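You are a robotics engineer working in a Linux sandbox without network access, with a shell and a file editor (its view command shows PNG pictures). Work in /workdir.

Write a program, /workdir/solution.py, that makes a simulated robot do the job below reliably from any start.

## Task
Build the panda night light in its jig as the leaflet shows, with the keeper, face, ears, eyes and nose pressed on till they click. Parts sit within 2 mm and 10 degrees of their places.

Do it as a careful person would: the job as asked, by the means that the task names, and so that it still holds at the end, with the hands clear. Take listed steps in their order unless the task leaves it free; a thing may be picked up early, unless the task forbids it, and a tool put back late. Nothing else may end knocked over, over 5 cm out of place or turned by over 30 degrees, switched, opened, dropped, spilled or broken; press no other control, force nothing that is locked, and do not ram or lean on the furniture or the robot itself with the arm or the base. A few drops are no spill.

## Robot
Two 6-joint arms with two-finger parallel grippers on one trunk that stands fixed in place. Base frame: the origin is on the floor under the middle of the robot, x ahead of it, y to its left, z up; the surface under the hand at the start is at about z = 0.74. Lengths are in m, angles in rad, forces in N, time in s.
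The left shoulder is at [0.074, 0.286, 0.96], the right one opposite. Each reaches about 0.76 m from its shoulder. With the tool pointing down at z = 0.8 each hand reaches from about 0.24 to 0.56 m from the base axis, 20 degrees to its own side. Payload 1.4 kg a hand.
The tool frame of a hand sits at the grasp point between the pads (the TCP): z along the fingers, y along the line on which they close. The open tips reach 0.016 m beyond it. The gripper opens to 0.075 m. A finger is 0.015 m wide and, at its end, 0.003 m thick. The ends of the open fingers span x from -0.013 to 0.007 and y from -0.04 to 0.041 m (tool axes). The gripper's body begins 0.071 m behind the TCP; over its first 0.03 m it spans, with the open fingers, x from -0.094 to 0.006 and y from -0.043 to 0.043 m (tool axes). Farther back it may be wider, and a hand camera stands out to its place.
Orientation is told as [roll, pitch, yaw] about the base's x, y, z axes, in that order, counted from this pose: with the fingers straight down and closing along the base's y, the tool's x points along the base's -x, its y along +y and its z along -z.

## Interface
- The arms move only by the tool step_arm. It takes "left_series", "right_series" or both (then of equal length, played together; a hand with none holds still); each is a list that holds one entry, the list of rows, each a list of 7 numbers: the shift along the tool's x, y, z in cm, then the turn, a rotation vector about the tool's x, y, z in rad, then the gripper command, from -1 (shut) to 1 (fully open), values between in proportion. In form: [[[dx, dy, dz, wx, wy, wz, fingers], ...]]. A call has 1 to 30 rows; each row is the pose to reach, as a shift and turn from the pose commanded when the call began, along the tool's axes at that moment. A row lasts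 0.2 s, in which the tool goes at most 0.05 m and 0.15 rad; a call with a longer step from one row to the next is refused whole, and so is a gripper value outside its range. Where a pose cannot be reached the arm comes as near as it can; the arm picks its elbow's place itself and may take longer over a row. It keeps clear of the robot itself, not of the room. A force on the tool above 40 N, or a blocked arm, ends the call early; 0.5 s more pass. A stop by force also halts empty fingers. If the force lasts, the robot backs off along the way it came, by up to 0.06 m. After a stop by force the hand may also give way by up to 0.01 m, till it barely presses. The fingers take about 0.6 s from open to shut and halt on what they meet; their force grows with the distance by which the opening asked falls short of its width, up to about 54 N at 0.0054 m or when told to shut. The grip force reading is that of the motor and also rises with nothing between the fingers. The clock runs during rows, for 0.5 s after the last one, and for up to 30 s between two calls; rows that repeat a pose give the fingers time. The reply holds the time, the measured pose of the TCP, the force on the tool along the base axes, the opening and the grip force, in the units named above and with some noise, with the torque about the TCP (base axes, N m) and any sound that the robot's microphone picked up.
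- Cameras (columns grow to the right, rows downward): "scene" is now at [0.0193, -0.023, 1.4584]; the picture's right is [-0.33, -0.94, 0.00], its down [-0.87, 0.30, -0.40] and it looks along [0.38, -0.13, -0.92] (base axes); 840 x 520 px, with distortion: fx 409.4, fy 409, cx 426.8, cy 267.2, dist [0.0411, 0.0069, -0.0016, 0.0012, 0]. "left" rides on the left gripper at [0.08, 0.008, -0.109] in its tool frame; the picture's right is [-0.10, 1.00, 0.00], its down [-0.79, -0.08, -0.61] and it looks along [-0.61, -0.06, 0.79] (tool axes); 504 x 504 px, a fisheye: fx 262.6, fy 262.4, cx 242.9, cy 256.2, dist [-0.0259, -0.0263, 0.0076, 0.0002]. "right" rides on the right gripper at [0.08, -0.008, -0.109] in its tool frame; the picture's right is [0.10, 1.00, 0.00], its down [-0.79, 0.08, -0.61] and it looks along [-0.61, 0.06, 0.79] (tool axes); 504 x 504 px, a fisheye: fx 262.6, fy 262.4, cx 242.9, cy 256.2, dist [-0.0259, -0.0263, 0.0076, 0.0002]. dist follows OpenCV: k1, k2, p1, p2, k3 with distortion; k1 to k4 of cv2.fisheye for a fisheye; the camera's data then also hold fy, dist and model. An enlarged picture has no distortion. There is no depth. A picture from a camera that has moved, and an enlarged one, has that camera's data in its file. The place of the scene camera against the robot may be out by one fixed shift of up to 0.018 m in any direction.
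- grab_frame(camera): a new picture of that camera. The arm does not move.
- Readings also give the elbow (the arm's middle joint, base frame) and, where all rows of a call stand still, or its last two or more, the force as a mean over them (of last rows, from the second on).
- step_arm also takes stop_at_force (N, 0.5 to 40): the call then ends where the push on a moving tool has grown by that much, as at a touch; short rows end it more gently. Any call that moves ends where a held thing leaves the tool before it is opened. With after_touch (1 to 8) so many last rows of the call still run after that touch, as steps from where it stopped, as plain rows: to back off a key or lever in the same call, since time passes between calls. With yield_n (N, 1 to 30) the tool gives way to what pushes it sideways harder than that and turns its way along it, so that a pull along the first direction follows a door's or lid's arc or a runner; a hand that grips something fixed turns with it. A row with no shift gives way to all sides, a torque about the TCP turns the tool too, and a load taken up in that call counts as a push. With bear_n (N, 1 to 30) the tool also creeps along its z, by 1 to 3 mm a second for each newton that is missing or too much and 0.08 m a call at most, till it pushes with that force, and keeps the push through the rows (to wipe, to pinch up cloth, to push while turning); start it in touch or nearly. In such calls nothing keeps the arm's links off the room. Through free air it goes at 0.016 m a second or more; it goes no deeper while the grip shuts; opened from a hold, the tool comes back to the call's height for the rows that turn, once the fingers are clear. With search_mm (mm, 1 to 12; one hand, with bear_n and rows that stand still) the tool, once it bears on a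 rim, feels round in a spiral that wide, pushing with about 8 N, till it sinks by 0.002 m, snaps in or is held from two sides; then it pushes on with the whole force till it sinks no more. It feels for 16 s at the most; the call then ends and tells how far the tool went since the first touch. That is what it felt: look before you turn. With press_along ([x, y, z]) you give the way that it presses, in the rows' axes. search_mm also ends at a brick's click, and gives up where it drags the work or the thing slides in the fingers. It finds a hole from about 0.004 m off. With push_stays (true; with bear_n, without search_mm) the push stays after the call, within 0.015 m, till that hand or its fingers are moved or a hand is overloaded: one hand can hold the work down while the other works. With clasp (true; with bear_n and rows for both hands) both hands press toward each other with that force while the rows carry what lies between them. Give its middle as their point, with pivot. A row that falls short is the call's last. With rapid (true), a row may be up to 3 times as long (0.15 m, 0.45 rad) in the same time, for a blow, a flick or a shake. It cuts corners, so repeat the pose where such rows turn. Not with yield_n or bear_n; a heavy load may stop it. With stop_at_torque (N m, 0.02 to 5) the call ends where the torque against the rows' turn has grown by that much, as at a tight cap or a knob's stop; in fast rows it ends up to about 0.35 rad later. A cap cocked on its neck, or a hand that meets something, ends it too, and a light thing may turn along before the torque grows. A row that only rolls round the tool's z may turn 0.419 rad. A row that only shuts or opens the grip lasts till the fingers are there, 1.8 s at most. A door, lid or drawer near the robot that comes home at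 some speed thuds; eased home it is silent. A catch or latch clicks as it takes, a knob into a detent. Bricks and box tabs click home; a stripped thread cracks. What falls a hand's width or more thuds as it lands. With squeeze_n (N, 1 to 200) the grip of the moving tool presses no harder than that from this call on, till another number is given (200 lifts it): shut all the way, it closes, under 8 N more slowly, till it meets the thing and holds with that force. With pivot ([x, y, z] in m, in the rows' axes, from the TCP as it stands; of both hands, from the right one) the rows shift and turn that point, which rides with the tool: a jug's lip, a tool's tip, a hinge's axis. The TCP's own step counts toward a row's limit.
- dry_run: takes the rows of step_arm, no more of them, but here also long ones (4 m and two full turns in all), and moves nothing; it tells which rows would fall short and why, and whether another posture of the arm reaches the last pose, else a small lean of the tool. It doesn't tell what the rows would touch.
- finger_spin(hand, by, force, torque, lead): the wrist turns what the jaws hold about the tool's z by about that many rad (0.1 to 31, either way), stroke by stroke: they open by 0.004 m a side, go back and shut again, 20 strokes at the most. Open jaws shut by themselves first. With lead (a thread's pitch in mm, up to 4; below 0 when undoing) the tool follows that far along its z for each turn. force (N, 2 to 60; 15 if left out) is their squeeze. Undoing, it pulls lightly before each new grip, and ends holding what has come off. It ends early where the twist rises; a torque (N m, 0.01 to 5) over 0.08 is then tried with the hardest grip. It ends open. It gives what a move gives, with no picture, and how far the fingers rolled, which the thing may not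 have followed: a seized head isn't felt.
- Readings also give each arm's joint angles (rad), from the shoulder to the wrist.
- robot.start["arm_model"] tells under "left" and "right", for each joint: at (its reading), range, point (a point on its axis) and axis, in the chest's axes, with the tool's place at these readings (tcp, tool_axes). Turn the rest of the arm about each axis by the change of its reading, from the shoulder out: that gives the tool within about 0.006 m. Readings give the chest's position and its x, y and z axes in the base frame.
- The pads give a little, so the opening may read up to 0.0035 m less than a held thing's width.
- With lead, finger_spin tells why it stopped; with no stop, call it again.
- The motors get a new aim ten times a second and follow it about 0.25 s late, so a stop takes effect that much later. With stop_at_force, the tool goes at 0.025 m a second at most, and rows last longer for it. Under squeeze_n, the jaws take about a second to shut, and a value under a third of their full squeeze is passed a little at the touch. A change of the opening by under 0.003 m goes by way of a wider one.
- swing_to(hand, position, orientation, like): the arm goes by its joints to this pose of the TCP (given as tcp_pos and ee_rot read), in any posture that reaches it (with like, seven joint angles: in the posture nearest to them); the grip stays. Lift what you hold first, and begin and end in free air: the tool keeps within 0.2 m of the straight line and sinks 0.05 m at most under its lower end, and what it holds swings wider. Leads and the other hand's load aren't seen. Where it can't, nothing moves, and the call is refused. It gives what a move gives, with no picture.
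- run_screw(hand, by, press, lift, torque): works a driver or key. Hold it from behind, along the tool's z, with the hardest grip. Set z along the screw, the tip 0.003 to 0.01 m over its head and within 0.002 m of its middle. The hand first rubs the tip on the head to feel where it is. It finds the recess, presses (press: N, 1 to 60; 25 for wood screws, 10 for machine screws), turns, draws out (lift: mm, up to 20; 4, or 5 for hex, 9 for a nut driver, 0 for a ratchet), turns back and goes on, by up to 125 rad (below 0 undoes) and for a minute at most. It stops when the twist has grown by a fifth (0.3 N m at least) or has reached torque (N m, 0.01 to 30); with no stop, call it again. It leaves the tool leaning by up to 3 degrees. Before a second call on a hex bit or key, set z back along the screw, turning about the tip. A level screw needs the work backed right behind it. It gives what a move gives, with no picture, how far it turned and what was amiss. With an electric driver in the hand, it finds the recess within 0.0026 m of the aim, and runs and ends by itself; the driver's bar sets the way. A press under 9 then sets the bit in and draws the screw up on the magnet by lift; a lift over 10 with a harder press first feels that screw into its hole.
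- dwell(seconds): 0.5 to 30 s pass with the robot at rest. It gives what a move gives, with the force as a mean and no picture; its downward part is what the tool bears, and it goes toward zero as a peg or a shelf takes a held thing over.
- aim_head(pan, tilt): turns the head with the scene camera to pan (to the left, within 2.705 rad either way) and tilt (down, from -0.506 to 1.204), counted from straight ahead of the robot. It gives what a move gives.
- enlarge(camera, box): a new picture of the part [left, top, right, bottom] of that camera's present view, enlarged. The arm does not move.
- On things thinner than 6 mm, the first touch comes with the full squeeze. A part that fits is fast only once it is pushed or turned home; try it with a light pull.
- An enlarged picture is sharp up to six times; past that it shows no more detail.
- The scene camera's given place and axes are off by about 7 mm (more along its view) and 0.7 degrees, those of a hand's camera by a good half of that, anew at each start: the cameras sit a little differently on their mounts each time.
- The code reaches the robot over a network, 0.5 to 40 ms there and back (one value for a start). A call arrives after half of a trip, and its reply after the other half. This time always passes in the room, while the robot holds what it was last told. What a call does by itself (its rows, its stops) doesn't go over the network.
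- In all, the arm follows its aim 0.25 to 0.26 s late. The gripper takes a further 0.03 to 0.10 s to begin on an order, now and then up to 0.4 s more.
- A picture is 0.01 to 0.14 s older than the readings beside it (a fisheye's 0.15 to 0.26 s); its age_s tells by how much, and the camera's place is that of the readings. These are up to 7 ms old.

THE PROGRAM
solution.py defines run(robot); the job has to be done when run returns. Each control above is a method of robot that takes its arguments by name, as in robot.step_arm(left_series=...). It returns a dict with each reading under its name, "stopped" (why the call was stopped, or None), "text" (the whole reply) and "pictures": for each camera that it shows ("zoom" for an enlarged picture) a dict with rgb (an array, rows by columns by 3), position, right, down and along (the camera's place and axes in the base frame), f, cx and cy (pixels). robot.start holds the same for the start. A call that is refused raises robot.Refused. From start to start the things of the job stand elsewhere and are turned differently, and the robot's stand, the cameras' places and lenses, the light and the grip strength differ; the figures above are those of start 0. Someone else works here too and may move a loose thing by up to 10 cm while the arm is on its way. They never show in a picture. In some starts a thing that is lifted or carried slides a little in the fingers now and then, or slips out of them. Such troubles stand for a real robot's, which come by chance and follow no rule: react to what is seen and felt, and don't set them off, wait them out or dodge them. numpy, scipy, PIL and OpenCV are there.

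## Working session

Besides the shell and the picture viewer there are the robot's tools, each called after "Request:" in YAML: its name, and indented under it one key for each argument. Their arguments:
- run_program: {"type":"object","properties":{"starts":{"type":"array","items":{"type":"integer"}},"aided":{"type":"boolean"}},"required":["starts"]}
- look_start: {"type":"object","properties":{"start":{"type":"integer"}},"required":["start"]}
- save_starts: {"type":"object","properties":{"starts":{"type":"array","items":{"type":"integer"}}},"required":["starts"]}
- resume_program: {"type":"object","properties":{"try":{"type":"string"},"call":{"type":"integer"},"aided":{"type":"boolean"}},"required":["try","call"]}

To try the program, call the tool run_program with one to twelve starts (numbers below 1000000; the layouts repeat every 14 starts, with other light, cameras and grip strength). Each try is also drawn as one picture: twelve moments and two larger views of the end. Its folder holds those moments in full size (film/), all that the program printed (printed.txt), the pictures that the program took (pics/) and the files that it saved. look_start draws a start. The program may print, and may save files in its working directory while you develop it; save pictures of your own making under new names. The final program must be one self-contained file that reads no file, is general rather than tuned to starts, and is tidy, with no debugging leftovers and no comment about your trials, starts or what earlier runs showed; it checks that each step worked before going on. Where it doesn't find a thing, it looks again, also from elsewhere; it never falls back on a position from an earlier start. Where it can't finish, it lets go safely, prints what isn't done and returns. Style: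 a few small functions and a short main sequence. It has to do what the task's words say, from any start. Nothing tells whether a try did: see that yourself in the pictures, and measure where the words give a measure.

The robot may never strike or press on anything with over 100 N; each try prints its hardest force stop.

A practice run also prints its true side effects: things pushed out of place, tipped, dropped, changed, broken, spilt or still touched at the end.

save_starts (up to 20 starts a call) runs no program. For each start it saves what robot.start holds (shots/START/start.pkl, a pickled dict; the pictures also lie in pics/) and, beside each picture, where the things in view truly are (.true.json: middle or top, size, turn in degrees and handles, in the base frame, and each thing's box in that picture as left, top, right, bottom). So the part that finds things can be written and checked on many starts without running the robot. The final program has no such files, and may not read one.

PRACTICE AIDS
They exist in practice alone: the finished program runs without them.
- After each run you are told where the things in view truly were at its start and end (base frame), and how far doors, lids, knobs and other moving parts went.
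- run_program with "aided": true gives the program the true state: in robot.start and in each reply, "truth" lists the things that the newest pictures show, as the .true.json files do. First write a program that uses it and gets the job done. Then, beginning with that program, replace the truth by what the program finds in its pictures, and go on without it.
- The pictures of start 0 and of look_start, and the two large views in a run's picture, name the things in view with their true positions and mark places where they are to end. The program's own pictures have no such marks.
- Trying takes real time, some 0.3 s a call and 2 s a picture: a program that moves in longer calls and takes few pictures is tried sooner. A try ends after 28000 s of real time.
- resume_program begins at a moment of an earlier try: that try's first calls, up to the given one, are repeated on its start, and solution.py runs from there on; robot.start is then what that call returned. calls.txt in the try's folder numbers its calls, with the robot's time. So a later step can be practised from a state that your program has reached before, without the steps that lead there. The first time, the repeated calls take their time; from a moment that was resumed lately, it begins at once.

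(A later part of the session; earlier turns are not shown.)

```bash
cd /workdir && cat src/c_view.py src/d_arm.py
```

```text
# ---------------------------------------------------------------- pictures

def camera_pose(picture):
    axes = np.c_[picture["right"], picture["down"], picture["along"]]
    return pose(picture["position"], Rotation.from_matrix(axes).as_matrix())


def project(picture, points):
    """Pixels of points given in the camera's frame."""
    xy, k = points[..., :2] / np.maximum(points[..., 2:], 1e-6), picture.get("dist")
    if picture.get("model") == "fisheye":
        r = norm(points[..., :2], axis=-1, keepdims=True) + 1e-12
        t = np.arctan2(r, points[..., 2:])
        xy = points[..., :2] / r * t * np.polyval([*k[::-1], 1], t * t)
    elif k is not None:
        xy = xy * np.polyval([k[1], k[0], 1], (xy ** 2).sum(-1, keepdims=True))
    return xy * [picture["f"], picture.get("fy", picture["f"])] + [picture["cx"], picture["cy"]]


PAINTS = {"white": (0.04, 0.04), "mat": (-0.22, 0.08), "wood": (0.31, 0.44), "orange": (0.6, 0.8),
          "pink": (0.42, -0.02), "green": (-0.7, 0.5), "gold": (0.25, 0.9)}


def painted(rgb, paint):
    """Which colours are nearest to a paint, going by the log ratios of red to green and green to blue."""
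    hue = -np.diff(np.log(rgb + 10), axis=-1)
    nearest = np.argmin([norm(hue - p, axis=-1) for p in PAINTS.values()], 0)
    dark = rgb.max(-1) < 68
    if paint in ("black", "white"):
        return (nearest == 0) & (dark == (paint == "black"))
    return nearest == list(PAINTS).index(paint)


def sample(image, pixels):
    maps = np.float32(pixels).reshape(len(pixels), -1, 2)
    parts = [cv2.remap(image, maps[i:i + 30000], None, cv2.INTER_LINEAR, borderMode=cv2.BORDER_REPLICATE)
             for i in range(0, len(maps), 30000)]
    return np.concatenate(parts).reshape(pixels.shape[:-1] + image.shape[2:])


def body(points, T):
    """Those of a part's points that are not on its peg or stem."""
    above = carry(inv(T), points)[:, 2] > -0.5 * MM
    return points[above] if above.any() else points


def doubled(n):
    return np.c_[n[:, 0] ** 2 - n[:, 1] ** 2, 2 * n[:, 0] * n[:, 1]]


FINE = (1, 0.7, 0.5, 0.35, 0.25, 0.2)


class View:
    """A picture with its camera's pose; fits shapes to the edges in it."""

    def __init__(self, picture, camera, covers=()):
        self.picture, self.camera, self.covers = picture, camera, list(covers)
        self.image, self.fields = picture["rgb"].astype(np.float32), {}

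    def pixels(self, points):
        return project(self.picture, carry(inv(self.camera), points))

    def scale(self, T):
        return self.picture["f"] / norm(T[:3, 3] - self.camera[:3, 3])

    def shows(self, points, covers=()):
        u = self.pixels(points)
        seen = ((u > 3) & (u < np.array(self.image.shape[1::-1]) - 4)).all(1)
        for shape, T in [*self.covers, *covers]:
            seen[seen] = ~shape.hides(carry(inv(T), self.camera[:3, 3]), carry(inv(T), points[seen]))
        return seen

    def edges(self, shape, T, covers=()):
        """Points, pixels, normals and lengths of the pieces of edge that should show."""
        i = shape.outline(carry(inv(T), self.camera[:3, 3]))
        i = i[self.shows(carry(T, shape.points[i]), covers)]
        points = carry(T, shape.points[i])
        u = self.pixels(points)
        along = self.pixels(points + shape.piece[i] @ T[:3, :3].T) - u
        length = norm(along, axis=1) + 1e-9
        return points, u, along[:, ::-1] * [1, -1] / length[:, None], length

    def field(self, blur, faint=0.25):
        """The direction of the edges at each pixel, as a doubled angle."""
        blur = max(1, round(blur / 2))
        if (blur, faint) not in self.fields:
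            smooth = cv2.GaussianBlur(np.log(self.image + 20), (0, 0), blur)
            g = cv2.Sobel(smooth, -1, 1, 0) + 1j * cv2.Sobel(smooth, -1, 0, 1)
            z = (g * g).sum(2) / ((abs(g) ** 2).sum(2) + (faint / blur) ** 2)
            self.fields[blur, faint] = cv2.GaussianBlur(np.float32(np.dstack([z.real, z.imag])), (0, 0), blur)
        return self.fields[blur, faint]

    def sweep(self, shape, T, shifts, blur, covers=(), paint=None):
        """How well the shape fits at best when moved by one of the shifts, and its pose then."""
        points, _, n, length = self.edges(shape, T, covers)
        if len(points) < 10:
            return 0, T
        i = np.searchsorted(np.cumsum(length), np.linspace(0, length.sum(), 122)[1:-1])
        found = sample(self.field(blur * self.scale(T)), self.pixels(points[i] + shifts[:, None]))
        scores = (found * doubled(n[i])).sum(2).mean(1)
        if paint:
            scores *= self.tint(paint, body(points[i], T)[::4] + shifts[:, None])
        return scores.max(), pose(shifts[scores.argmax()]) @ T

    def around(self, T, across, deep, step):
        """Shifts across the line of sight to a pose, and along it."""
        ray = unit(T[:3, 3] - self.camera[:3, 3])
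        right = unit(np.cross(self.camera[:3, 1], ray))
        steps = grid(span(across, step), span(across, step), span(deep, 4 * step))
        return steps @ np.array([right, np.cross(ray, right), ray])

    def seek(self, u, n, reach):
        """The offset along n of the best edge near each pixel, and its weight."""
        k = span(reach * 1.5 + 4, 1)
        lines = u[:, None] + k[:, None] * n[:, None]
        profile = sum(sample(self.image, lines + j * n[:, None, ::-1] * [1, -1]) for j in (-1.5, 0, 1.5)) / 3
        slope = norm(gaussian_filter1d(profile, 1, axis=1, order=1), axis=2)
        contrast = (slope / (gaussian_filter1d(profile.mean(2), 2, axis=1) + 20))[:, 1:-1]
        a, b, c = slope[:, :-2], slope[:, 1:-1], slope[:, 2:]
        merit = ((b > a) & (b >= c)) * np.sqrt(contrast) * np.exp(-0.5 * (k[1:-1] / reach) ** 2)
        best = np.arange(len(u)), merit.argmax(1)
        offset = k[1:-1][best[1]] + np.clip(0.5 * (a - c)[best] / ((a - 2 * b + c)[best] - 1e-9), -1, 1)
        return offset, (merit[best] > 0) * contrast[best] ** 2 / (contrast[best] ** 2 + 0.04 ** 2)

    def fit(self, shape, T, spread, prior=None, covers=(), reaches=(2, 1.4, 1, 0.7, 0.5, 0.35, 0.25, 0.25)):
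        """The share of the edges found, and the pose that lays the shape on them."""
        prior, trust = T if prior is None else prior, np.diag(1 / np.square([*spread, 0.15 * MM / shape.radius]))
        for reach in reaches:
            points, u, n, length = self.edges(shape, T, covers)
            if len(points) < 10:
                return 0, T
            slack = max(reach * MM * self.scale(T), 1.5) / 3
            offset, weight = self.seek(u, n, 3 * slack)
            moves = [*np.eye(3)] + [np.cross(axis, points - T[:3, 3]) for axis in np.eye(3)]
            moves.append(points - points.mean(0))  # the shape's size is not known exactly either
            J = np.array([((self.pixels(points + m * 1e-5) - u) * n).sum(1) * 1e5 for m in moves]).T
            step = np.zeros(7)
            for _ in range(4):
                w = weight * np.minimum(length, 6) / 12 / (slack + (offset - J @ step) ** 2 / slack) ** 2
                step = np.linalg.solve(J.T * w @ J + trust, J.T * w @ offset + trust @ [*diff(prior, T), 0])
            T = nudge(T, step[:6])
        return np.average(weight * (abs(offset - J @ step) < 1.2), weights=length), T

    def tint(self, paint, outlines):
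        """How well the picture has a paint just inside outlines, from 0 to 1."""
        if paint not in self.fields:
            self.fields[paint] = np.float32(painted(cv2.GaussianBlur(self.image, (0, 0), 0.7), paint))
        inside = 0.8 * outlines + 0.2 * outlines.mean(-2, keepdims=True)
        return np.minimum(sample(self.fields[paint], self.pixels(inside)).mean(-1) / 0.4, 1)

    def match(self, kind, T, covers=()):
        """How well the picture shows a part in a pose: its edges, their way and its paint."""
        points, u, n, length = self.edges(kind.shape, T, covers)
        if len(points) < 10:
            return 0
        found = (sample(self.field(0, 0.12), u) * doubled(n)).sum(1)
        seen = length.sum() / self.scale(T) / (4.25 * MM * np.sqrt(kind.area))
        return np.average(found, weights=length) * self.tint(kind.paint, body(points, T)) * min(seen, 2) ** 0.3


def spread(shift, lift, tilt, spin):
    """How far a pose may be off: in mm sideways and in height, in degrees of tilt and about the vertical."""
    return np.array([shift * MM, shift * MM, lift * MM, tilt * DEG, tilt * DEG, spin * DEG])


def enlarge(robot, name, lens, point, radius):
    """An enlarged picture of the room round a point, which is given in the camera's frame."""
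    size = np.array(lens["rgb"].shape[1::-1])
    half = np.clip(radius / norm(point) * lens["f"] / size[1], 1 / 12, 0.49) * size
    middle = np.clip(project(lens, point), half, size - half)
    box = [int(v) for v in (*(middle - half), *(middle + half))]
    return robot.enlarge(camera=name, box=box)["pictures"]["zoom"]


# ---------------------------------------------------------------- arms

STIFFNESS = np.array([80, 80, 90, 20, 10, 10])              # N m / rad
DRAG = np.array([0.007, 0.026, 0.016, 0.012, 0.010, 0.010])  # rad by which a sliding joint trails its aim
SLIDE = np.array([0.01, 0.03, 0.025, 0.03, 0.02, 0.02])    # rad that a joint needs to slide evenly
STROKE = 0.02
CHEST = pose((0, 0, 0.96))


def way_in(T):
    """The way a hand comes down on a part: as steeply as its fingers' plane allows."""
    closing = T[..., :3, 1]
    return unit(closing * closing[..., 2:] - Z)


def lifted(T, height):
    return pose(-way_in(T) * height) @ T


class Listener:
    """The robot, with a count of the clicks that its replies tell of; a pop undoes one."""

    def __init__(self, robot):
        self.robot, self.start, self.clicks = robot, robot.start, 0

    def __getattr__(self, name):
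        def call(**arguments):
            try:
                reply = getattr(self.robot, name)(**arguments)
            except self.robot.Refused as refusal:
                raise Trouble(f"{name} was refused: {refusal}") from refusal
            sounds = " ".join(line for line in reply["text"].splitlines() if "heard" in line)
            self.clicks = max(0, self.clicks + ("snap" in sounds or "click" in sounds) - ("pop" in sounds))
            return reply
        return call


class Chain:
    """An arm's kinematics as the robot reads them."""

    def __init__(self, start, side):
        model, real = start["arm_model"][side], [0, 1, 3, 4, 5, 6]
        chest = pose(start["chest position"], Rotation.from_matrix(np.transpose(start["chest axes"])).as_matrix())
        self.at, self.range, point, axis = (np.array(model[key])[real] for key in ("at", "range", "point", "axis"))
        self.point, self.axis = carry(chest, point), unit(axis) @ chest[:3, :3].T
        self.tool = chest @ pose(model["tcp"], Rotation.from_matrix(np.transpose(model["tool_axes"])).as_matrix())

    def forward(self, q):
        """The tool's pose and its Jacobian."""
        T, points, axes = np.eye(4), [], []
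        for point, axis, R in zip(self.point, self.axis, rot(self.axis * (q - self.at)[:, None])):
            points.append(carry(T, point))
            axes.append(T[:3, :3] @ axis)
            T = T @ pose(point - R @ point, R)
        T = T @ self.tool
        return T, np.c_[np.cross(axes, T[:3, 3] - points), axes].T

    def inverse(self, T):
        """Joint angles for tool poses, and how far they stay from the arm's limits."""
        p, a, n = self.point, self.axis, self.axis[1]
        wrist = p[5] + a[5] * ((p[4] - p[5]) @ a[5])
        moved = np.reshape(T, (-1, 4, 4)) @ inv(self.tool)
        reach = carry(moved, wrist) - p[0]
        swing = angle(np.cross(n, Z), reach, a[0])
        back = rot(-swing[:, None] * a[0])
        reach, R = np.einsum("nij,nj->ni", back, reach) + p[0], back @ moved[:, :3, :3]
        pointing = R @ a[5]
        hinge = unit(np.cross(n, pointing)) * np.sign(np.cross(n, a[5]) @ a[4])
        pitch = angle(a[4], hinge, n)
        pitched = rot(pitch[:, None] * n)
        yaw, roll = angle(pitched @ a[5], pointing, hinge), angle(hinge, R @ a[4], pointing)
        upper, fore, aim = (v @ (np.cross(n, Z) - 1j * Z)
                            for v in (p[2] - p[1], p[3] - p[2], reach + pitched @ (p[3] - wrist) - p[1]))
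        bend = np.arccos(np.clip((abs(aim) ** 2 - abs(upper) ** 2 - abs(fore) ** 2) / abs(2 * upper * fore), -1, 1))
        elbow = np.maximum(bend, 0.3) - np.angle(fore / upper)
        shoulder = np.angle(aim / (upper + fore * np.exp(1j * elbow)))
        middle, half = self.range.mean(1), np.ptp(self.range, axis=1) / 2
        q = (self.at + np.c_[swing, shoulder, elbow, pitch - shoulder - elbow, yaw, roll] - middle + np.pi) \
            % (2 * np.pi) - np.pi
        room = np.minimum((half - abs(q)).min(1), (bend - 0.3) / 2)
        return (np.clip(q, -half, half) + middle).reshape(np.shape(T)[:-2] + (6,)), room.reshape(np.shape(T)[:-2])


class Arm:
    """One arm with its camera; it learns how far its hand truly is from where it is read."""

    def __init__(self, robot, side):
        self.robot, self.side, self.chain = robot, side, Chain(robot.start, side)
        self.lens = robot.start["pictures"][side]
        self.load = None
        self.note(robot.start)
        self.mount = self.told_mount = inv(self.chain.forward(self.q)[0]) @ camera_pose(self.lens)
        self.error = np.zeros(18)  # joint offsets; shift and turn of the arm's foot; the same of the tool
        self.doubt = np.diag(np.square(np.repeat([0.015, 0.04, 14 * MM, 0.012, 1.5 * MM, 0.007], 3)))
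        self.drag, self.stroke, self.strokes = np.array([DRAG, DRAG]), None, 0
        self.aim, self.opening = self.q, 0.075

    def note(self, reply):
        R = Rotation.from_euler("xyz", reply[self.side + "_ee_rot"]).as_matrix() @ DOWN
        self.q = self.chain.inverse(pose(reply[self.side + "_tcp_pos"], R))[0]
        self.reply, self.gap = reply, reply[self.side + "_finger_gap"]
        TRACE(self)

    def tool(self, q=None, error=None):
        """The hand's true pose at joint readings."""
        q, e = self.q if q is None else q, self.error if error is None else error
        return nudge(CHEST, e[6:12]) @ inv(CHEST) @ self.chain.forward(q + e[:6])[0] @ pose(e[12:15], rot(e[15:]))

    def joints(self, T):
        e = self.error
        q, room = self.chain.inverse(CHEST @ inv(nudge(CHEST, e[6:12])) @ T @ inv(pose(e[12:15], rot(e[15:]))))
        return q - e[:6], room

    def learn(self, seen, true):
        """Kalman step: a thing that stands at the pose `true` was just seen at the pose `seen`."""
        held = inv(self.tool()) @ seen
        H = np.array([diff(self.tool(error=self.error + e) @ held, seen) for e in np.eye(18) * 1e-5]).T * 1e5
        gain = self.doubt @ H.T @ inv(H @ self.doubt @ H.T + np.diag(spread(1, 1, 0.3, 0.2) ** 2))
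        self.error, self.doubt = self.error + gain @ diff(true, seen), self.doubt - gain @ H @ self.doubt

    def look(self, point, radius):
        picture = enlarge(self.robot, self.side, self.lens, carry(inv(self.tool() @ self.mount), point), radius)
        self.q = self.chain.inverse(camera_pose(picture) @ inv(self.told_mount))[0]
        return View(picture, self.tool() @ self.mount, [(fingers(self.gap, FINGER), self.tool())])

    def swing(self, q):
        """Goes to joint angles in one move; afterwards the arm's aim is known for sure."""
        T = self.chain.forward(q)[0]
        turned = Rotation.from_matrix(T[:3, :3] @ DOWN).as_euler("xyz")
        self.note(self.robot.swing_to(hand=self.side, position=T[:3, 3].tolist(), orientation=turned.tolist()))
        self.aim = q

    def play(self, aims, pace=0.04, **options):
        """Sends joint angles, one set for each row, with more rows where the tool would go faster than `pace`."""
        aims = np.clip(aims, self.chain.range[:, 0] + 0.015, self.chain.range[:, 1] - 0.015)
        aims = [row for start, end in zip([self.aim, *aims], aims) for row in self.ramp(start, end, pace)]
        grip = float(np.clip(self.opening / 0.0375 - 1, -1, 1))
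        for i in range(0, len(aims), 30):
            back = inv(self.chain.forward(self.aim)[0])
            steps = [back @ self.chain.forward(q)[0] for q in aims[i:i + 30]]
            rows = [[*(T[:3, 3] * 100).tolist(), *rotvec(T[:3, :3]).tolist(), grip] for T in steps]
            gap = self.gap
            self.note(self.robot.step_arm(**{self.side + "_series": [rows]}, **options))
            self.aim, why = aims[i:i + 30][-1], self.reply["stopped"]
            if why:
                self.aim = self.q
                if "left the tool" in why and abs(self.gap - gap) < 1.5 * MM:
                    return self.play(aims[i + norm(aims[i:i + 30] - self.q, axis=1).argmin():], pace)
                raise Stopped(f"the {self.side} arm met something")
            if "out of reach" in self.reply["text"]:
                self.resync()

    def resync(self):
        try:
            self.swing(self.aim)
        except Trouble:
            self.swing(self.q)

    def ramp(self, start, end, pace):
        speed = np.max([abs(self.chain.forward(q)[1] @ (end - start)) for q in (start, (start + end) / 2, end)], 0)
        rows = int(max(norm(speed[:3]) / pace, norm(speed[3:]) / 0.12)) + 1
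        return np.linspace(start, end, rows + 1)[1:]

    def grip(self, opening, **options):
        self.opening = opening
        self.play([self.aim] * (3 if opening else 5), **options)

    def prepare(self, T):
        """Lays out a straight way down to a pose on which every joint slides, so that friction repeats."""
        J = self.chain.forward(self.joints(T)[0])[1]
        straight, tilt = np.linalg.solve(J, np.array([[*way_in(T) * STROKE, 0, 0, 0], [0, 0, 0, *J[3:, 1]]]).T).T
        stroke = max((straight + tilt * a for a in span(0.07, 0.01)),
                     key=lambda s: min(1.2, *abs(s / SLIDE)[1:4]) - 4 * norm(J[3:] @ s))
        early = np.where(stroke < 0, -1, 1) * np.maximum(SLIDE - abs(stroke), 0)
        left = np.linspace(1, 0, 11)[:, None] ** 1.7
        self.stroke, self.strokes = -stroke * left - early * np.maximum(2 * left - 1, 0), 0

    def lead(self, down=True):
        """How far each joint's aim must run ahead of it on the stroke."""
        forward = (self.stroke[0] < 0) == down
        return np.where(forward, self.drag[0], -self.drag[1])

    def descend(self, T, free=True, beyond=0):
        """Comes down the stroke to a pose and slowly on beyond it; returns what is left to go.
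        In free air, the joints' drag is learnt from that."""
        q = self.joints(T)[0]
        top, way = q + self.stroke[0] + self.lead(down=False), list(q + self.stroke[1:])
        for depth in np.linspace(0, 1, 1 + int(beyond / MM * 1.2)) ** 1.4 * beyond:
            way.append(self.joints(lifted(T, -depth))[0])
        self.play([top, top, top, *(way + self.lead())], 0.02)
        T = lifted(T, -beyond)
        if free:
            self.strokes += 1
            for way, sign in enumerate((1, -1)):
                self.drag[way] += sign * (sign * self.stroke[0] < 0) * (q - self.q) / min(self.strokes, 2.5)
            self.drag = np.clip(self.drag, DRAG - 0.03, DRAG + 0.03)
        return diff(T, self.tool())

    def hover(self, T, within):
        """Comes down to a pose in free air till it is met."""
        return any(norm(self.descend(T)[:3]) < within and self.strokes > 1 for _ in range(4))

    def bend(self, force):
        """How far the joints' springs must be wound for the hand to bear down with a force."""
        return self.chain.forward(self.q)[1][2] * -force / STIFFNESS

    def slide(self, T, pace=0.005, force=0):
        """Goes straight to a near pose."""
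        step, rows = self.joints(T)[0] - self.q, int(norm(diff(T, self.tool())[:3]) / pace) + 2
        self.play(self.q + self.bend(force) + np.clip(3 * step, -DRAG, DRAG) + np.linspace(0 * step, step, rows))

    def rise(self, height):
        self.slide(lifted(self.tool(), height))

    def press(self, *forces):
        """Bears down on what the hand touches, harder and harder till it clicks."""
        for force in forces:
            if self.robot.clicks:
                return
            bend = self.bend(force)
            with suppress(Stopped):
                self.play([self.q + bend + np.clip(bend, -DRAG, DRAG)] * 2, 0.008)
            say('  press', force, 'z %.1f' % (self.tool()[2, 3] / MM), self.reply[self.side + '_contact_force'])

    def relax(self):
        self.play([self.q] * 2)
```

```bash
cd /workdir && cat src/e_bench.py src/f_plan.py
```

```text
# ---------------------------------------------------------------- the bench

# Upright prisms in the jig's frame (mm): middle x and y, half sizes, corner radius, top, turn.
TABLE, MAT = -32, -20
FITTINGS = [(-35, 0, 100, 220, 8, MAT, 0), (0, 0, 42, 52, 0, 0, 0), (0, 0, 28, 36, 26, 2.8, 0),
            (0, 0, 42.4, 17, 0, 2.8, 0), (10, 115, 11.4, 31.5, 0, -1.4, 0), (-70, 130, 22, 18, 0, -12, 0),
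            (-57, -135, 12, 75, 0, -12, 0), (-112, -80, 14, 45, 0, -12, 0),
            *((36.4 * s, 0, 6, 17, 0, 6.2, 0) for s in BOTH), *((0, 44.35 * s, 15, 6, 0, 6.2, 0) for s in BOTH),
            *((33.3, 34.5 * s, 8, 8, 8, 14.4, 0) for s in BOTH), *((0, 22 * s, 4, 4, 4, 15.5, 0) for s in BOTH),
            *((0, 22 * s, 2, 2, 2, 21, 0) for s in BOTH), *((25.5 * s, 0, 2, 3, 0, 19, 0) for s in BOTH),
            *((0, 33.5 * s, 3, 2, 0, 19, 0) for s in BOTH),
            *((x, y, 1.5, 4.5, 1.5, 14.5, np.arctan2(y / 36.7 ** 2, x / 28.6 ** 2))
              for x, y, _ in oval(28.6, 36.7, 0, power=2.36, n=24) / MM)]
NEIGHBOURS = [(0, 650, 135, 400, 0, -18, 0), (0, 670, 135, 400, 0, 62, 0),
              (-20, -675, 130, 400, 0, -10, 0), (-20, -730, 130, 400, 0, 20, 0)]


def beside(prism, points):
    """How far points lie outside a prism's ground plan."""
    x, y, a, b, r, _, yaw = prism
    p = (points[..., 0] - x + 1j * (points[..., 1] - y)) * np.exp(-1j * yaw)
    u, v = abs(p.real) - a + r, abs(p.imag) - b + r
    return np.hypot(np.maximum(u, 0), np.maximum(v, 0)) + np.minimum(np.maximum(u, v), 0) - r


def brush(size):
    return cv2.getStructuringElement(cv2.MORPH_ELLIPSE, (size, size))


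def hand_balls():
    """Balls that fill the hand (mm): middle, radius, and which finger carries each."""
    balls = []
    for z in (14.8, 12.5, 9.5, 6, 1, -5, -12, -21, -32, -44, -56):
        front, back, thick = (np.interp(-z, [-f[0] for f in FINGER], [f[i] for f in FINGER]) for i in (1, 2, 3))
        for x, r in ((front - thick / 2, thick / 2), ((front + back) / 2, thick / 2.5), (back + 1, thick / 4)):
            balls += [(x, r * s, z, r + 0.03 * (15 - z), s) for s in BOTH]
    balls += [(x, y, -79, 19, 0) for x in (-81, -55, -30, -7) for y in (-30, 0, 30)]
    balls += [(-44, 0, -112, 42, 0), (-44, 0, -145, 45, 0), (-44, 0, -205, 92, 0), (86, 0, -118, 29, 0),
              (50, 0, -115, 18, 0), (20, 0, -112, 18, 0), (-4, 14, -58, 15, 1), (-4, -14, -58, 15, -1)]
    return np.array(balls)


BALLS = hand_balls()
COARSE = (BALLS[:, 3] > 14) | (BALLS[:, 4] > 0) & np.isin(BALLS[:, 2], (6, -12, -32))


def hand_at(T, gap):
    return carry(T, BALLS[:, :3] * MM + np.multiply.outer(np.multiply.outer(gap, BALLS[:, 4]), Y) / 2)


class Bench:
    """What stands where: the jig with its board, the leaflet, the robot's own plate and the parts."""

    def __init__(self, jig, leaflet):
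        self.jig, self.leaflet, self.built, self.loose = jig, leaflet, [], []
        L = inv(jig) @ leaflet
        yaw = rotvec(L[:3, :3])[2]
        self.backdrop = [(*carry(L, X * (0.1 + h * 0.58))[:2] / MM, 100, 210, 0, TABLE + h / MM + 20, yaw)
                         for h in np.arange(0, 0.26, 0.02)]
        self.place_plate(np.zeros(3))

    def place_plate(self, shift):
        x, y, top = carry(inv(self.jig), np.array([0.062, 0, 0.87]) + shift) / MM
        self.plate = (x, y, 100, 440, 0, top, -rotvec(self.jig[:3, :3])[2])

    def prism(self, kind, T):
        corners = carry(inv(self.jig) @ T, kind.shape.corners) / MM
        (x, y), (a, b), yaw = cv2.minAreaRect(np.float32(corners[:, :2]))
        boxy = kind in (BLADES, KEEPERS)
        return x, y, a / 2, b / 2, 0 if boxy else min(a, b) * 0.45, corners[:, 2].max(), yaw * DEG

    def solid(self):
        return FITTINGS + [self.prism(kind, T) for kind, T in self.built]

    def ground(self, points):
        """The height of what lies under points."""
        local = carry(inv(self.jig), np.reshape(points, (-1, 3))) / MM
        tops = [np.where(beside(p, local) < 0, p[5], TABLE) for p in self.solid()]
        return self.jig[2, 3] + np.max(tops, 0) * MM

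    def dropped(self, shape, T):
        """The pose lowered or raised till the shape touches the ground; in a holder, its peg sinks in."""
        sunk = T[2, 2] > 0.95 and self.ground(T[:3, 3]) > self.jig[2, 3] + (MAT + 3) * MM
        points = carry(T, shape.points[(shape.points[:, 2] > -0.1 * MM) | (not sunk)][::5])
        return pose(Z * (self.ground(points) - points[:, 2]).max()) @ T

    def clearance(self, points, radii, skip=None, most=20):
        """How far (mm) each set of balls stays from everything but the loose part at `skip`.
        Loose parts are not known so surely, so they count as touched at worst."""
        shape, loose = points.shape[:-1], self.others(skip)
        points, radii = carry(inv(self.jig), points.reshape(-1, 3)) / MM, np.broadcast_to(radii, shape).ravel()
        low = points[:, 2] - radii
        room, near = np.minimum(low - TABLE, most), np.arange(len(low))
        for prism in sorted(self.solid() + NEIGHBOURS + self.backdrop + loose + [self.plate], key=lambda p: -p[5]):
            near = near[low[near] < prism[5] + most]
            reach = np.hypot(*prism[2:4]) + most + radii[near]
            i = near[(abs(points[near, 0] - prism[0]) < reach) & (abs(points[near, 1] - prism[1]) < reach)]
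            out, up = beside(prism, points[i]), points[i, 2] - prism[5]
            apart = np.where((out > 0) & (up > 0), np.hypot(out, up), np.maximum(out, up)) - radii[i]
            room[i] = np.minimum(room[i], np.maximum(apart, -0.7) if prism in loose else apart)
        return room.reshape(shape).min(-1)

    def others(self, skip):
        return [p for p in self.loose if skip is None or beside(p, carry(inv(self.jig), skip) / MM) > 3]

    def has(self, kind):
        return any(built is kind for built, _ in self.built)

    def covers(self):
        built = [(kind.shape, T) for kind, T in self.built]
        return [(HOLLOW_JIG, self.jig), (HOLDERS, self.jig), (LEAFLET, self.leaflet), *built]

    def blobs(self, view):
        """Patches of the parts' paints on and round the board, as (paint, place, area in mm2)."""
        xs, ys = np.arange(-178, 190.), np.arange(-380, 340.)
        points = carry(self.jig, grid(xs, ys, [MAT + 5]) * MM)
        u = view.pixels(points).reshape(len(xs), len(ys), 2)
        inside = ((u > 0) & (u < view.image.shape[1::-1])).all(-1)
        plan, found = sample(cv2.GaussianBlur(view.image, (0, 0), 0.7), u), []
        covers, near = self.covers()[2:], grid(span(3, 3), span(3, 3), [0]) * MM
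        for paint, crack, thin in (("black", 5, 7), ("pink", 1, 3), ("orange", 3, 7), ("gold", 5, 3), ("green", 7, 9)):
            raw = painted(plan, paint) & inside
            mask = cv2.morphologyEx(np.uint8(raw), cv2.MORPH_CLOSE, brush(crack))
            for contour in cv2.findContours(mask, cv2.RETR_LIST, cv2.CHAIN_APPROX_NONE)[0]:
                if cv2.contourArea(contour) < 300:
                    cv2.drawContours(mask, [cv2.convexHull(contour)], 0, 1, -1)
            mask = cv2.morphologyEx(mask, cv2.MORPH_OPEN, brush(thin))
            _, labels, stats, middles = cv2.connectedComponentsWithStats(mask)
            solid = np.bincount(labels.ravel(), raw.ravel()) / stats[:, 4] > (0.6 if paint == "black" else 0.3)
            for area, (j, i) in zip(stats[1:, 4][solid[1:]], middles[1:][solid[1:]]):
                point = carry(self.jig, np.array([xs[0] + i, ys[0] + j, MAT + 5]) * MM)
                ours = min(beside(p, np.array([xs[0] + i, ys[0] + j])) for p in NEIGHBOURS) > -8
                if ours and 8 < area < (3000 if paint == "green" else 900) and view.shows(point + near, covers).all():
                    ray = view.camera[:3, 3] - point
                    line = point + np.arange(45, -12, -1)[:, None] * MM * ray / ray[2]
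                    found.append((paint, line[np.argmax(line[:, 2] < self.ground(line) + 7 * MM)], area))
        return found

    def identify(self, view, kind, point, across):
        """The poses that a part near a point may have, best first, each with how well it matches."""
        shape, covers, tries = kind.shape, self.covers(), []
        blur = max(shape.radius / 12, 1.5 / view.scale(pose(point)))
        ray = (point - view.camera[:3, 3]) / (point - view.camera[:3, 3])[2]
        shifts = grid(span(across, blur * 0.9), span(across, blur * 0.9), [0])
        for R in kind.lies():
            T = pose(point - carry(R, shape.middle)) @ R
            T = pose(ray * (self.dropped(shape, T) - T)[2, 3]) @ T
            score, T = view.sweep(shape, T, shifts, blur, covers[1:2], kind.paint)
            tries.append((score * (1.15 if kind.slope(T)[0] < DEG else 1), T))
        fits = [fit for _, T in sorted(tries, key=lambda t: -t[0])[:10] for fit in self.refine(view, kind, T, covers)]
        return sorted(fits, key=lambda f: -f[0])

    def refine(self, view, kind, T, covers):
        """Fits a part on the ground, as it lies of itself and as it might lean on something."""
        T = view.fit(kind.shape, T, spread(5, 7, 12, 12), covers=covers, reaches=(3, 2, 1.4, 1, 0.7))[1]
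        slope, level = kind.slope(T)
        for T, give, odds in [(level, 0.3, 1)] * int(slope < 25 * DEG) + [(T, 6, 0.85)] * int(slope > 6 * DEG):
            ray, nearby = T[:3, 3] - view.camera[:3, 3], pose(np.array([0 * X, X, -X, Y, -Y]) * 4 * MM) @ T
            height = min(((self.dropped(kind.shape, near) - T)[2, 3] for near in nearby), key=abs)
            prior = pose(ray / ray[2] * height) @ T if abs(height) < 5 * MM else T
            T = view.fit(kind.shape, T, spread(3, 1.5, give, 6), prior, covers, reaches=(1.4, *FINE))[1]
            yield view.match(kind, T, covers) * odds * (1 if abs(height) < 5 * MM else 0.9), T


# ---------------------------------------------------------------- planning

Move = namedtuple("Move", "cost arm part hand width end way")


def pose_costs(bench, arm, poses, gaps, target, skip=None, wish=3, least=-0.75):
    """How ill each pose of the hand suits: limits of the arm, things in the way, lean, and a poor view."""
    shape, T = poses.shape[:-2], poses.reshape(-1, 4, 4)
    gaps, target = np.broadcast_to(gaps, shape).ravel(), np.broadcast_to(target, (*shape, 3)).reshape(-1, 3)
    lean = np.arccos(np.clip(-T[:, 2, 2], -1, 1))
    costs, i = np.full(len(T), np.inf), np.flatnonzero((lean < 56 * DEG) & (abs(T[:, 2, 1]) < 0.6))
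    if len(i):
        room = np.minimum(arm.joints(T[i])[1], arm.joints(lifted(T[i], 30 * MM))[1])
        i, room = i[room > 0.03], room[room > 0.03]
    if len(i):
        clear = bench.clearance(hand_at(T[i], gaps[i]), BALLS[:, 3], skip, wish)
        i, room, clear = (a[clear > least] for a in (i, room, clear))
    if len(i):
        sight = unit(carry(T[i], arm.mount[:3, 3]) - target[i])
        line = target[i, None] + sight[:, None] * np.geomspace(0.012, 0.13, 12)[:, None]
        costs[i] = ((np.maximum(0.25 - room, 0) / 0.1) ** 2 + (2.5 - 2.5 * clear / wish) ** 2 + (lean[i] / 0.5) ** 2
                    + 5 * (bench.clearance(line, 0, skip, 1) < 0) + (np.maximum(0.6 - sight[:, 2], 0) / 0.3) ** 2)
    return costs.reshape(shape)


def stances(away, rolls=(-20, 0, 20)):
    """Poses of a hand that points at the origin from some way off."""
    yaw, pitch, roll = grid(span(179, 15), np.arange(-30, 46, 7.5), rolls).T * DEG
    return turn(Z, yaw) @ turn(-Y, pitch) @ turn(X, roll) @ pose(R=DOWN) @ pose((0, 0, -away))


def cheapest(costs, what):
    if np.isinf(np.min(costs)):
        raise Trouble("no way to " + what)
    return np.unravel_index(np.argmin(costs), np.shape(costs))


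def vantage(bench, arms, point, away, seen=(), slant=48):
    """An arm and a pose of its hand to see a point slantwise, from a side it was not yet seen from."""
    T = pose(point) @ stances(away) @ spot(-8, 0, 0)
    sight = unit(carry(T, arms[0].mount[:3, 3]) - point)
    taste = ((np.arccos(sight[:, 2]) - slant * DEG) / (12 * DEG)) ** 2
    for eye in seen:
        taste += 12 * np.exp(-(norm(sight - unit(eye - point), axis=1) / 0.55) ** 2)
    a, i = cheapest([pose_costs(bench, arm, T, 0.075, point, point, 14, 2) + taste for arm in arms], "look there")
    return arms[a], T[i]


def outlooks(bench, arm):
    """Joint angles, with the hand all over the board, at which its camera sees the jig."""
    places = carry(bench.jig, grid((-140, -40, 60), span(200, 100), [65]) * MM)
    T = (pose(places)[:, None] @ stances(0)).reshape(-1, 4, 4)
    jig = carry(inv(T @ arm.mount), bench.jig[:3, 3])
    T = T[(unit(jig)[:, 2] > 0.8) & (unit(jig)[:, 1] < 0.12) & (abs(norm(jig, axis=1) - 0.22) < 0.07)]
    return arm.joints(T[pose_costs(bench, arm, T, 0.075, carry(bench.jig, Z * 0.02), wish=20) < 3])[0]


def hold_costs(bench, arms, kind, poses, play, skip, least=-0.75):
    """The cost of each grasp (last axis) of a part in each pose, for each arm (first axis)."""
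    middles = carry(poses, kind.shape.middle)[:, None] + Z * 2 * MM
    hands = poses[:, None] @ kind.grasps
    costs = [pose_costs(bench, arm, hands, kind.widths + play, middles, skip, least=least) for arm in arms]
    return np.array(costs) + 4 * (1 - kind.holds) ** 2


def free_places(bench, kind, skip):
    """A few places well inside the mat, with the most room round them."""
    points = carry(bench.jig, grid(np.arange(-100, 35, 10), span(185, 10), [MAT]) * MM)
    local = carry(inv(bench.jig), points) / MM
    others = FITTINGS[1:] + bench.others(skip) + [bench.plate]
    room, places = np.min([beside(p, local) - (p[5] - MAT) / 3 for p in others], 0), []
    while not places or len(places) < 4 and room.max() > kind.shape.radius / MM:
        places.append(points[room.argmax()])
        room[norm(points - places[-1], axis=1) < 0.05] = -np.inf
    return places


def resting(bench, kind, place, tilts):
    """Poses of a part that touches the mat at a place: for each tilt, each way round and each half turn."""
    level = [pose(-place) @ bench.dropped(kind.shape, pose(place - carry(R, kind.shape.middle) * [1, 1, 0]) @ R)
             for R in tilts]
    halves = kind.spins[::max(1, len(kind.spins) // 2)]
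    return pose(place) @ turn(Z, np.arange(0, 360, 24) * DEG)[:, None] @ np.array(level)[:, None, None] @ halves


def plan_drop(bench, arm):
    """Where to lay down what a hand holds."""
    kind, held = arm.load
    tilts = [pose(R=(arm.tool() @ held)[:3, :3]), *kind.tilts]
    ends = np.reshape([resting(bench, kind, place, tilts) for place in free_places(bench, kind, None)], (-1, 4, 4))
    costs = pose_costs(bench, arm, ends @ inv(held), arm.gap + 5 * MM, ends[:, :3, 3] + Z * 0.01) - 3 * ends[:, 2, 2]
    return ends[cheapest(costs, f"lay the {kind.name} down")]


def plan_regrasps(bench, arms, kind, T, value):
    """Poses on the mat where a part can be let go, and for each grasp the cost from there on to its seat."""
    skip, upright = carry(T, kind.shape.middle), kind.tilts[:, 2, 2]
    use = np.flatnonzero(upright > min(T[2, 2], upright[0]) - 0.2)
    ends = np.array([resting(bench, kind, place, kind.tilts[use]) for place in free_places(bench, kind, skip)])
    costs = np.concatenate([hold_costs(bench, arms, kind, at.reshape(-1, 4, 4), 5 * MM, skip) for at in ends], 1)
    falls = np.searchsorted(use, kind.falls[use])
    for _ in range(3):
        onward = (costs + value[:, None]).min((0, 2)).reshape(ends.shape[:4]).min(3, keepdims=True)
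        via = costs + np.broadcast_to(onward[:, falls], ends.shape[:4]).reshape(-1, 1) + 7
        value = np.minimum(value, via.min(1))
    return ends.reshape(-1, 4, 4), via


def plan_drag(bench, arms, kind, T, value):
    """How to draw a part with the shut fingers to where it can be gripped."""
    middle, top = carry(T, kind.shape.middle), carry(T, kind.shape.corners).max(0)[2]
    shifts = np.concatenate([turn(Z, span(179, 30) * DEG)[:, :3, 0] * far for far in (0.018, 0.032, 0.05)])
    skin = carry(T, kind.shape.points[::7]) + Z * 2 * MM
    room = np.min([bench.clearance(skin + k * shifts[:, None], 0, middle) for k in (0.3, 0.65, 1)], 0)
    fine = ((room > min(bench.clearance(skin, 0, middle), 1) - 0.5) & (shifts[:, 0] > -0.01)
            & (bench.ground(middle + 1.3 * shifts) == bench.ground(middle)))
    hands, options = pose([*middle[:2], top]) @ stances(0.016), []
    starts = np.array([pose_costs(bench, arm, hands, 0, middle, middle) for arm in arms])
    for shift in shifts[fine]:
        there = hold_costs(bench, arms, kind, pose(shift) @ T @ kind.spins, 9 * MM, middle)
        costs = starts + [pose_costs(bench, arm, pose(shift) @ hands, 0, middle + shift, middle) for arm in arms]
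        a, i = np.unravel_index(costs.argmin(), costs.shape)
        cost = costs[a, i] + (there.min(1) + value).min() + norm(shift) / 0.02 + (10 if kind is FACES else 30)
        options.append(Move(cost, arms[a], T, hands[i], 0, pose(shift) @ T, "drag"))
    return options


def plan_move(bench, arms, kind, T, seat, failed=()):
    """The next move of a part: straight to its seat if one grasp suits both ends; else to a place on the mat
    where it lies more nearly upright or more freely."""
    skip, parts, ends = carry(T, kind.shape.middle), T @ kind.spins, seat @ kind.spins
    take, put = hold_costs(bench, arms, kind, parts, 6 * MM, skip), hold_costs(bench, arms, kind, ends, 4 * MM, skip, 0.5)
    for hand in failed:
        take += 4 * np.exp(-4 * norm((parts[:, None] @ kind.grasps - hand)[..., :3, :3], axis=(2, 3)) ** 2)
    lowest = (hand_at(kind.grasps, kind.widths)[..., 2] - BALLS[:, 3] * MM)[:, BALLS[:, 2] > -25].min(1)
    put[..., lowest < kind.foot + 0.7 * MM] = np.inf
    if (take.min(1) + put.min(1)).min() > 14:
        places, via = plan_regrasps(bench, arms, kind, T, put.min(1))
        ends, put = np.concatenate([ends, places]), np.concatenate([put, via], 1)
    costs = take.min(1) + put.min(1)
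    a, g = np.unravel_index(costs.argmin(), costs.shape)
    i, j = take[a, :, g].argmin(), put[a, :, g].argmin()
    options = [Move(costs[a, g], arms[a], parts[i], parts[i] @ kind.grasps[g], kind.widths[g], ends[j],
                    "seat" if j < len(parts) else "mat")]
    if take[a, i, g] > 11:
        options += plan_drag(bench, arms, kind, T, put.min(1))
    return options[cheapest([move.cost for move in options], f"take the {kind.name}")[0]]


def limbs(arm, T):
    """The middles of a few balls round a hand and its forearm."""
    hand = hand_at(T, 0.02)[:, COARSE]
    wrist = hand[:, BALLS[COARSE, 3].argmax(), None]
    return np.concatenate([hand, wrist + (arm.chain.point[0] + 0.22 * Z - wrist) * [[0.3], [0.55]]], 1)


def plan_hold(bench, arm, other, hands, costs, ear):
    """Which of the poses of a hand at an ear to take, and a pose for the other hand that holds the face down."""
    spots = carry(bench.jig, np.array([[-18, 0, 30.4], [-3, 0, 30.4], [-3, 25, 30.4], [-3, -25, 30.4]]) * MM)
    spots = spots[norm(spots - ear, axis=1) > 0.048]
    holds = (pose(spots)[:, None] @ stances(0.016, (-35, -20, 0, 20, 35))).reshape(-1, 4, 4)
    own = pose_costs(bench, other, lifted(holds, 4 * MM), 0, carry(holds, other.mount[:3, 3]) - 0.01 * Z)
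    holds, own, home = holds[own < 12], own[own < 12], limbs(other, other.tool()[None])
    above, radii = limbs(other, lifted(holds, 0.03)), np.r_[BALLS[COARSE, 3], 55, 55]
    swept = np.concatenate([limbs(other, holds), *(above + k * (home - above) for k in (0, 0.2, 0.45))], 1)
    totals = np.full((len(hands), len(holds)), np.inf)
    for i in np.argsort(costs)[:min(40, np.isfinite(costs).sum())]:
        sight = np.linspace(ear, carry(hands[i], arm.mount[:3, 3]), 6)
        balls = np.vstack([*limbs(arm, np.array([hands[i], lifted(hands[i], 0.033)])), sight])
        gaps = cdist(swept.reshape(-1, 3), balls) / MM - np.r_[radii, radii, [0] * 6]
        clear = (gaps.min(1).reshape(len(holds), -1) - np.tile(radii, 4)).min(1)
        totals[i] = np.where(clear > 5, costs[i] + own + (np.maximum(30 - clear, 0) / 8) ** 2, np.inf)
    i, j = cheapest(totals, "hold the face down")
    say('  hold', totals[i, j].round(1), costs[i].round(1), own[j].round(1), carry(inv(bench.jig) @ holds[j], Z * 0.016) / MM, holds[j][:3, 2], hands[i][:3, 2])
    return i, holds[j]


def route(bench, arm, q):
    """Waypoints to joint angles that keep the hand, and what it holds, clear of things."""
    ends, best = (arm.tool(arm.aim), arm.tool(q)), (-np.inf, [])
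    kind, held = arm.load or (None, np.eye(4))
    middle, radius = (kind.shape.middle, kind.shape.radius) if kind else (np.zeros(3), 0)
    for lift in (0, 0.015, 0.03, 0.05, 0.08, 0.12, 0.17):
        top = max(T[2, 3] for T in ends)
        raised = [arm.joints(pose(Z * min(lift + top - T[2, 3], 2 * lift)) @ T)[0] for T in ends]
        T = np.array([arm.tool(p) for p in np.linspace(*raised, 25)])
        balls = np.concatenate([hand_at(T, arm.opening), carry(T @ held, middle)[:, None]], 1)
        clear = bench.clearance(balls, np.r_[BALLS[:, 3], radius / MM], most=22)
        far = np.minimum(*(norm((T - E)[:, :2, 3], axis=1) for E in ends))
        margin = (clear - np.minimum(22, 6 + 600 * far)).min()
        best = max(best, (margin, raised + [q]), key=lambda b: b[0])
        if margin >= 0:
            break
    return best[1]
```

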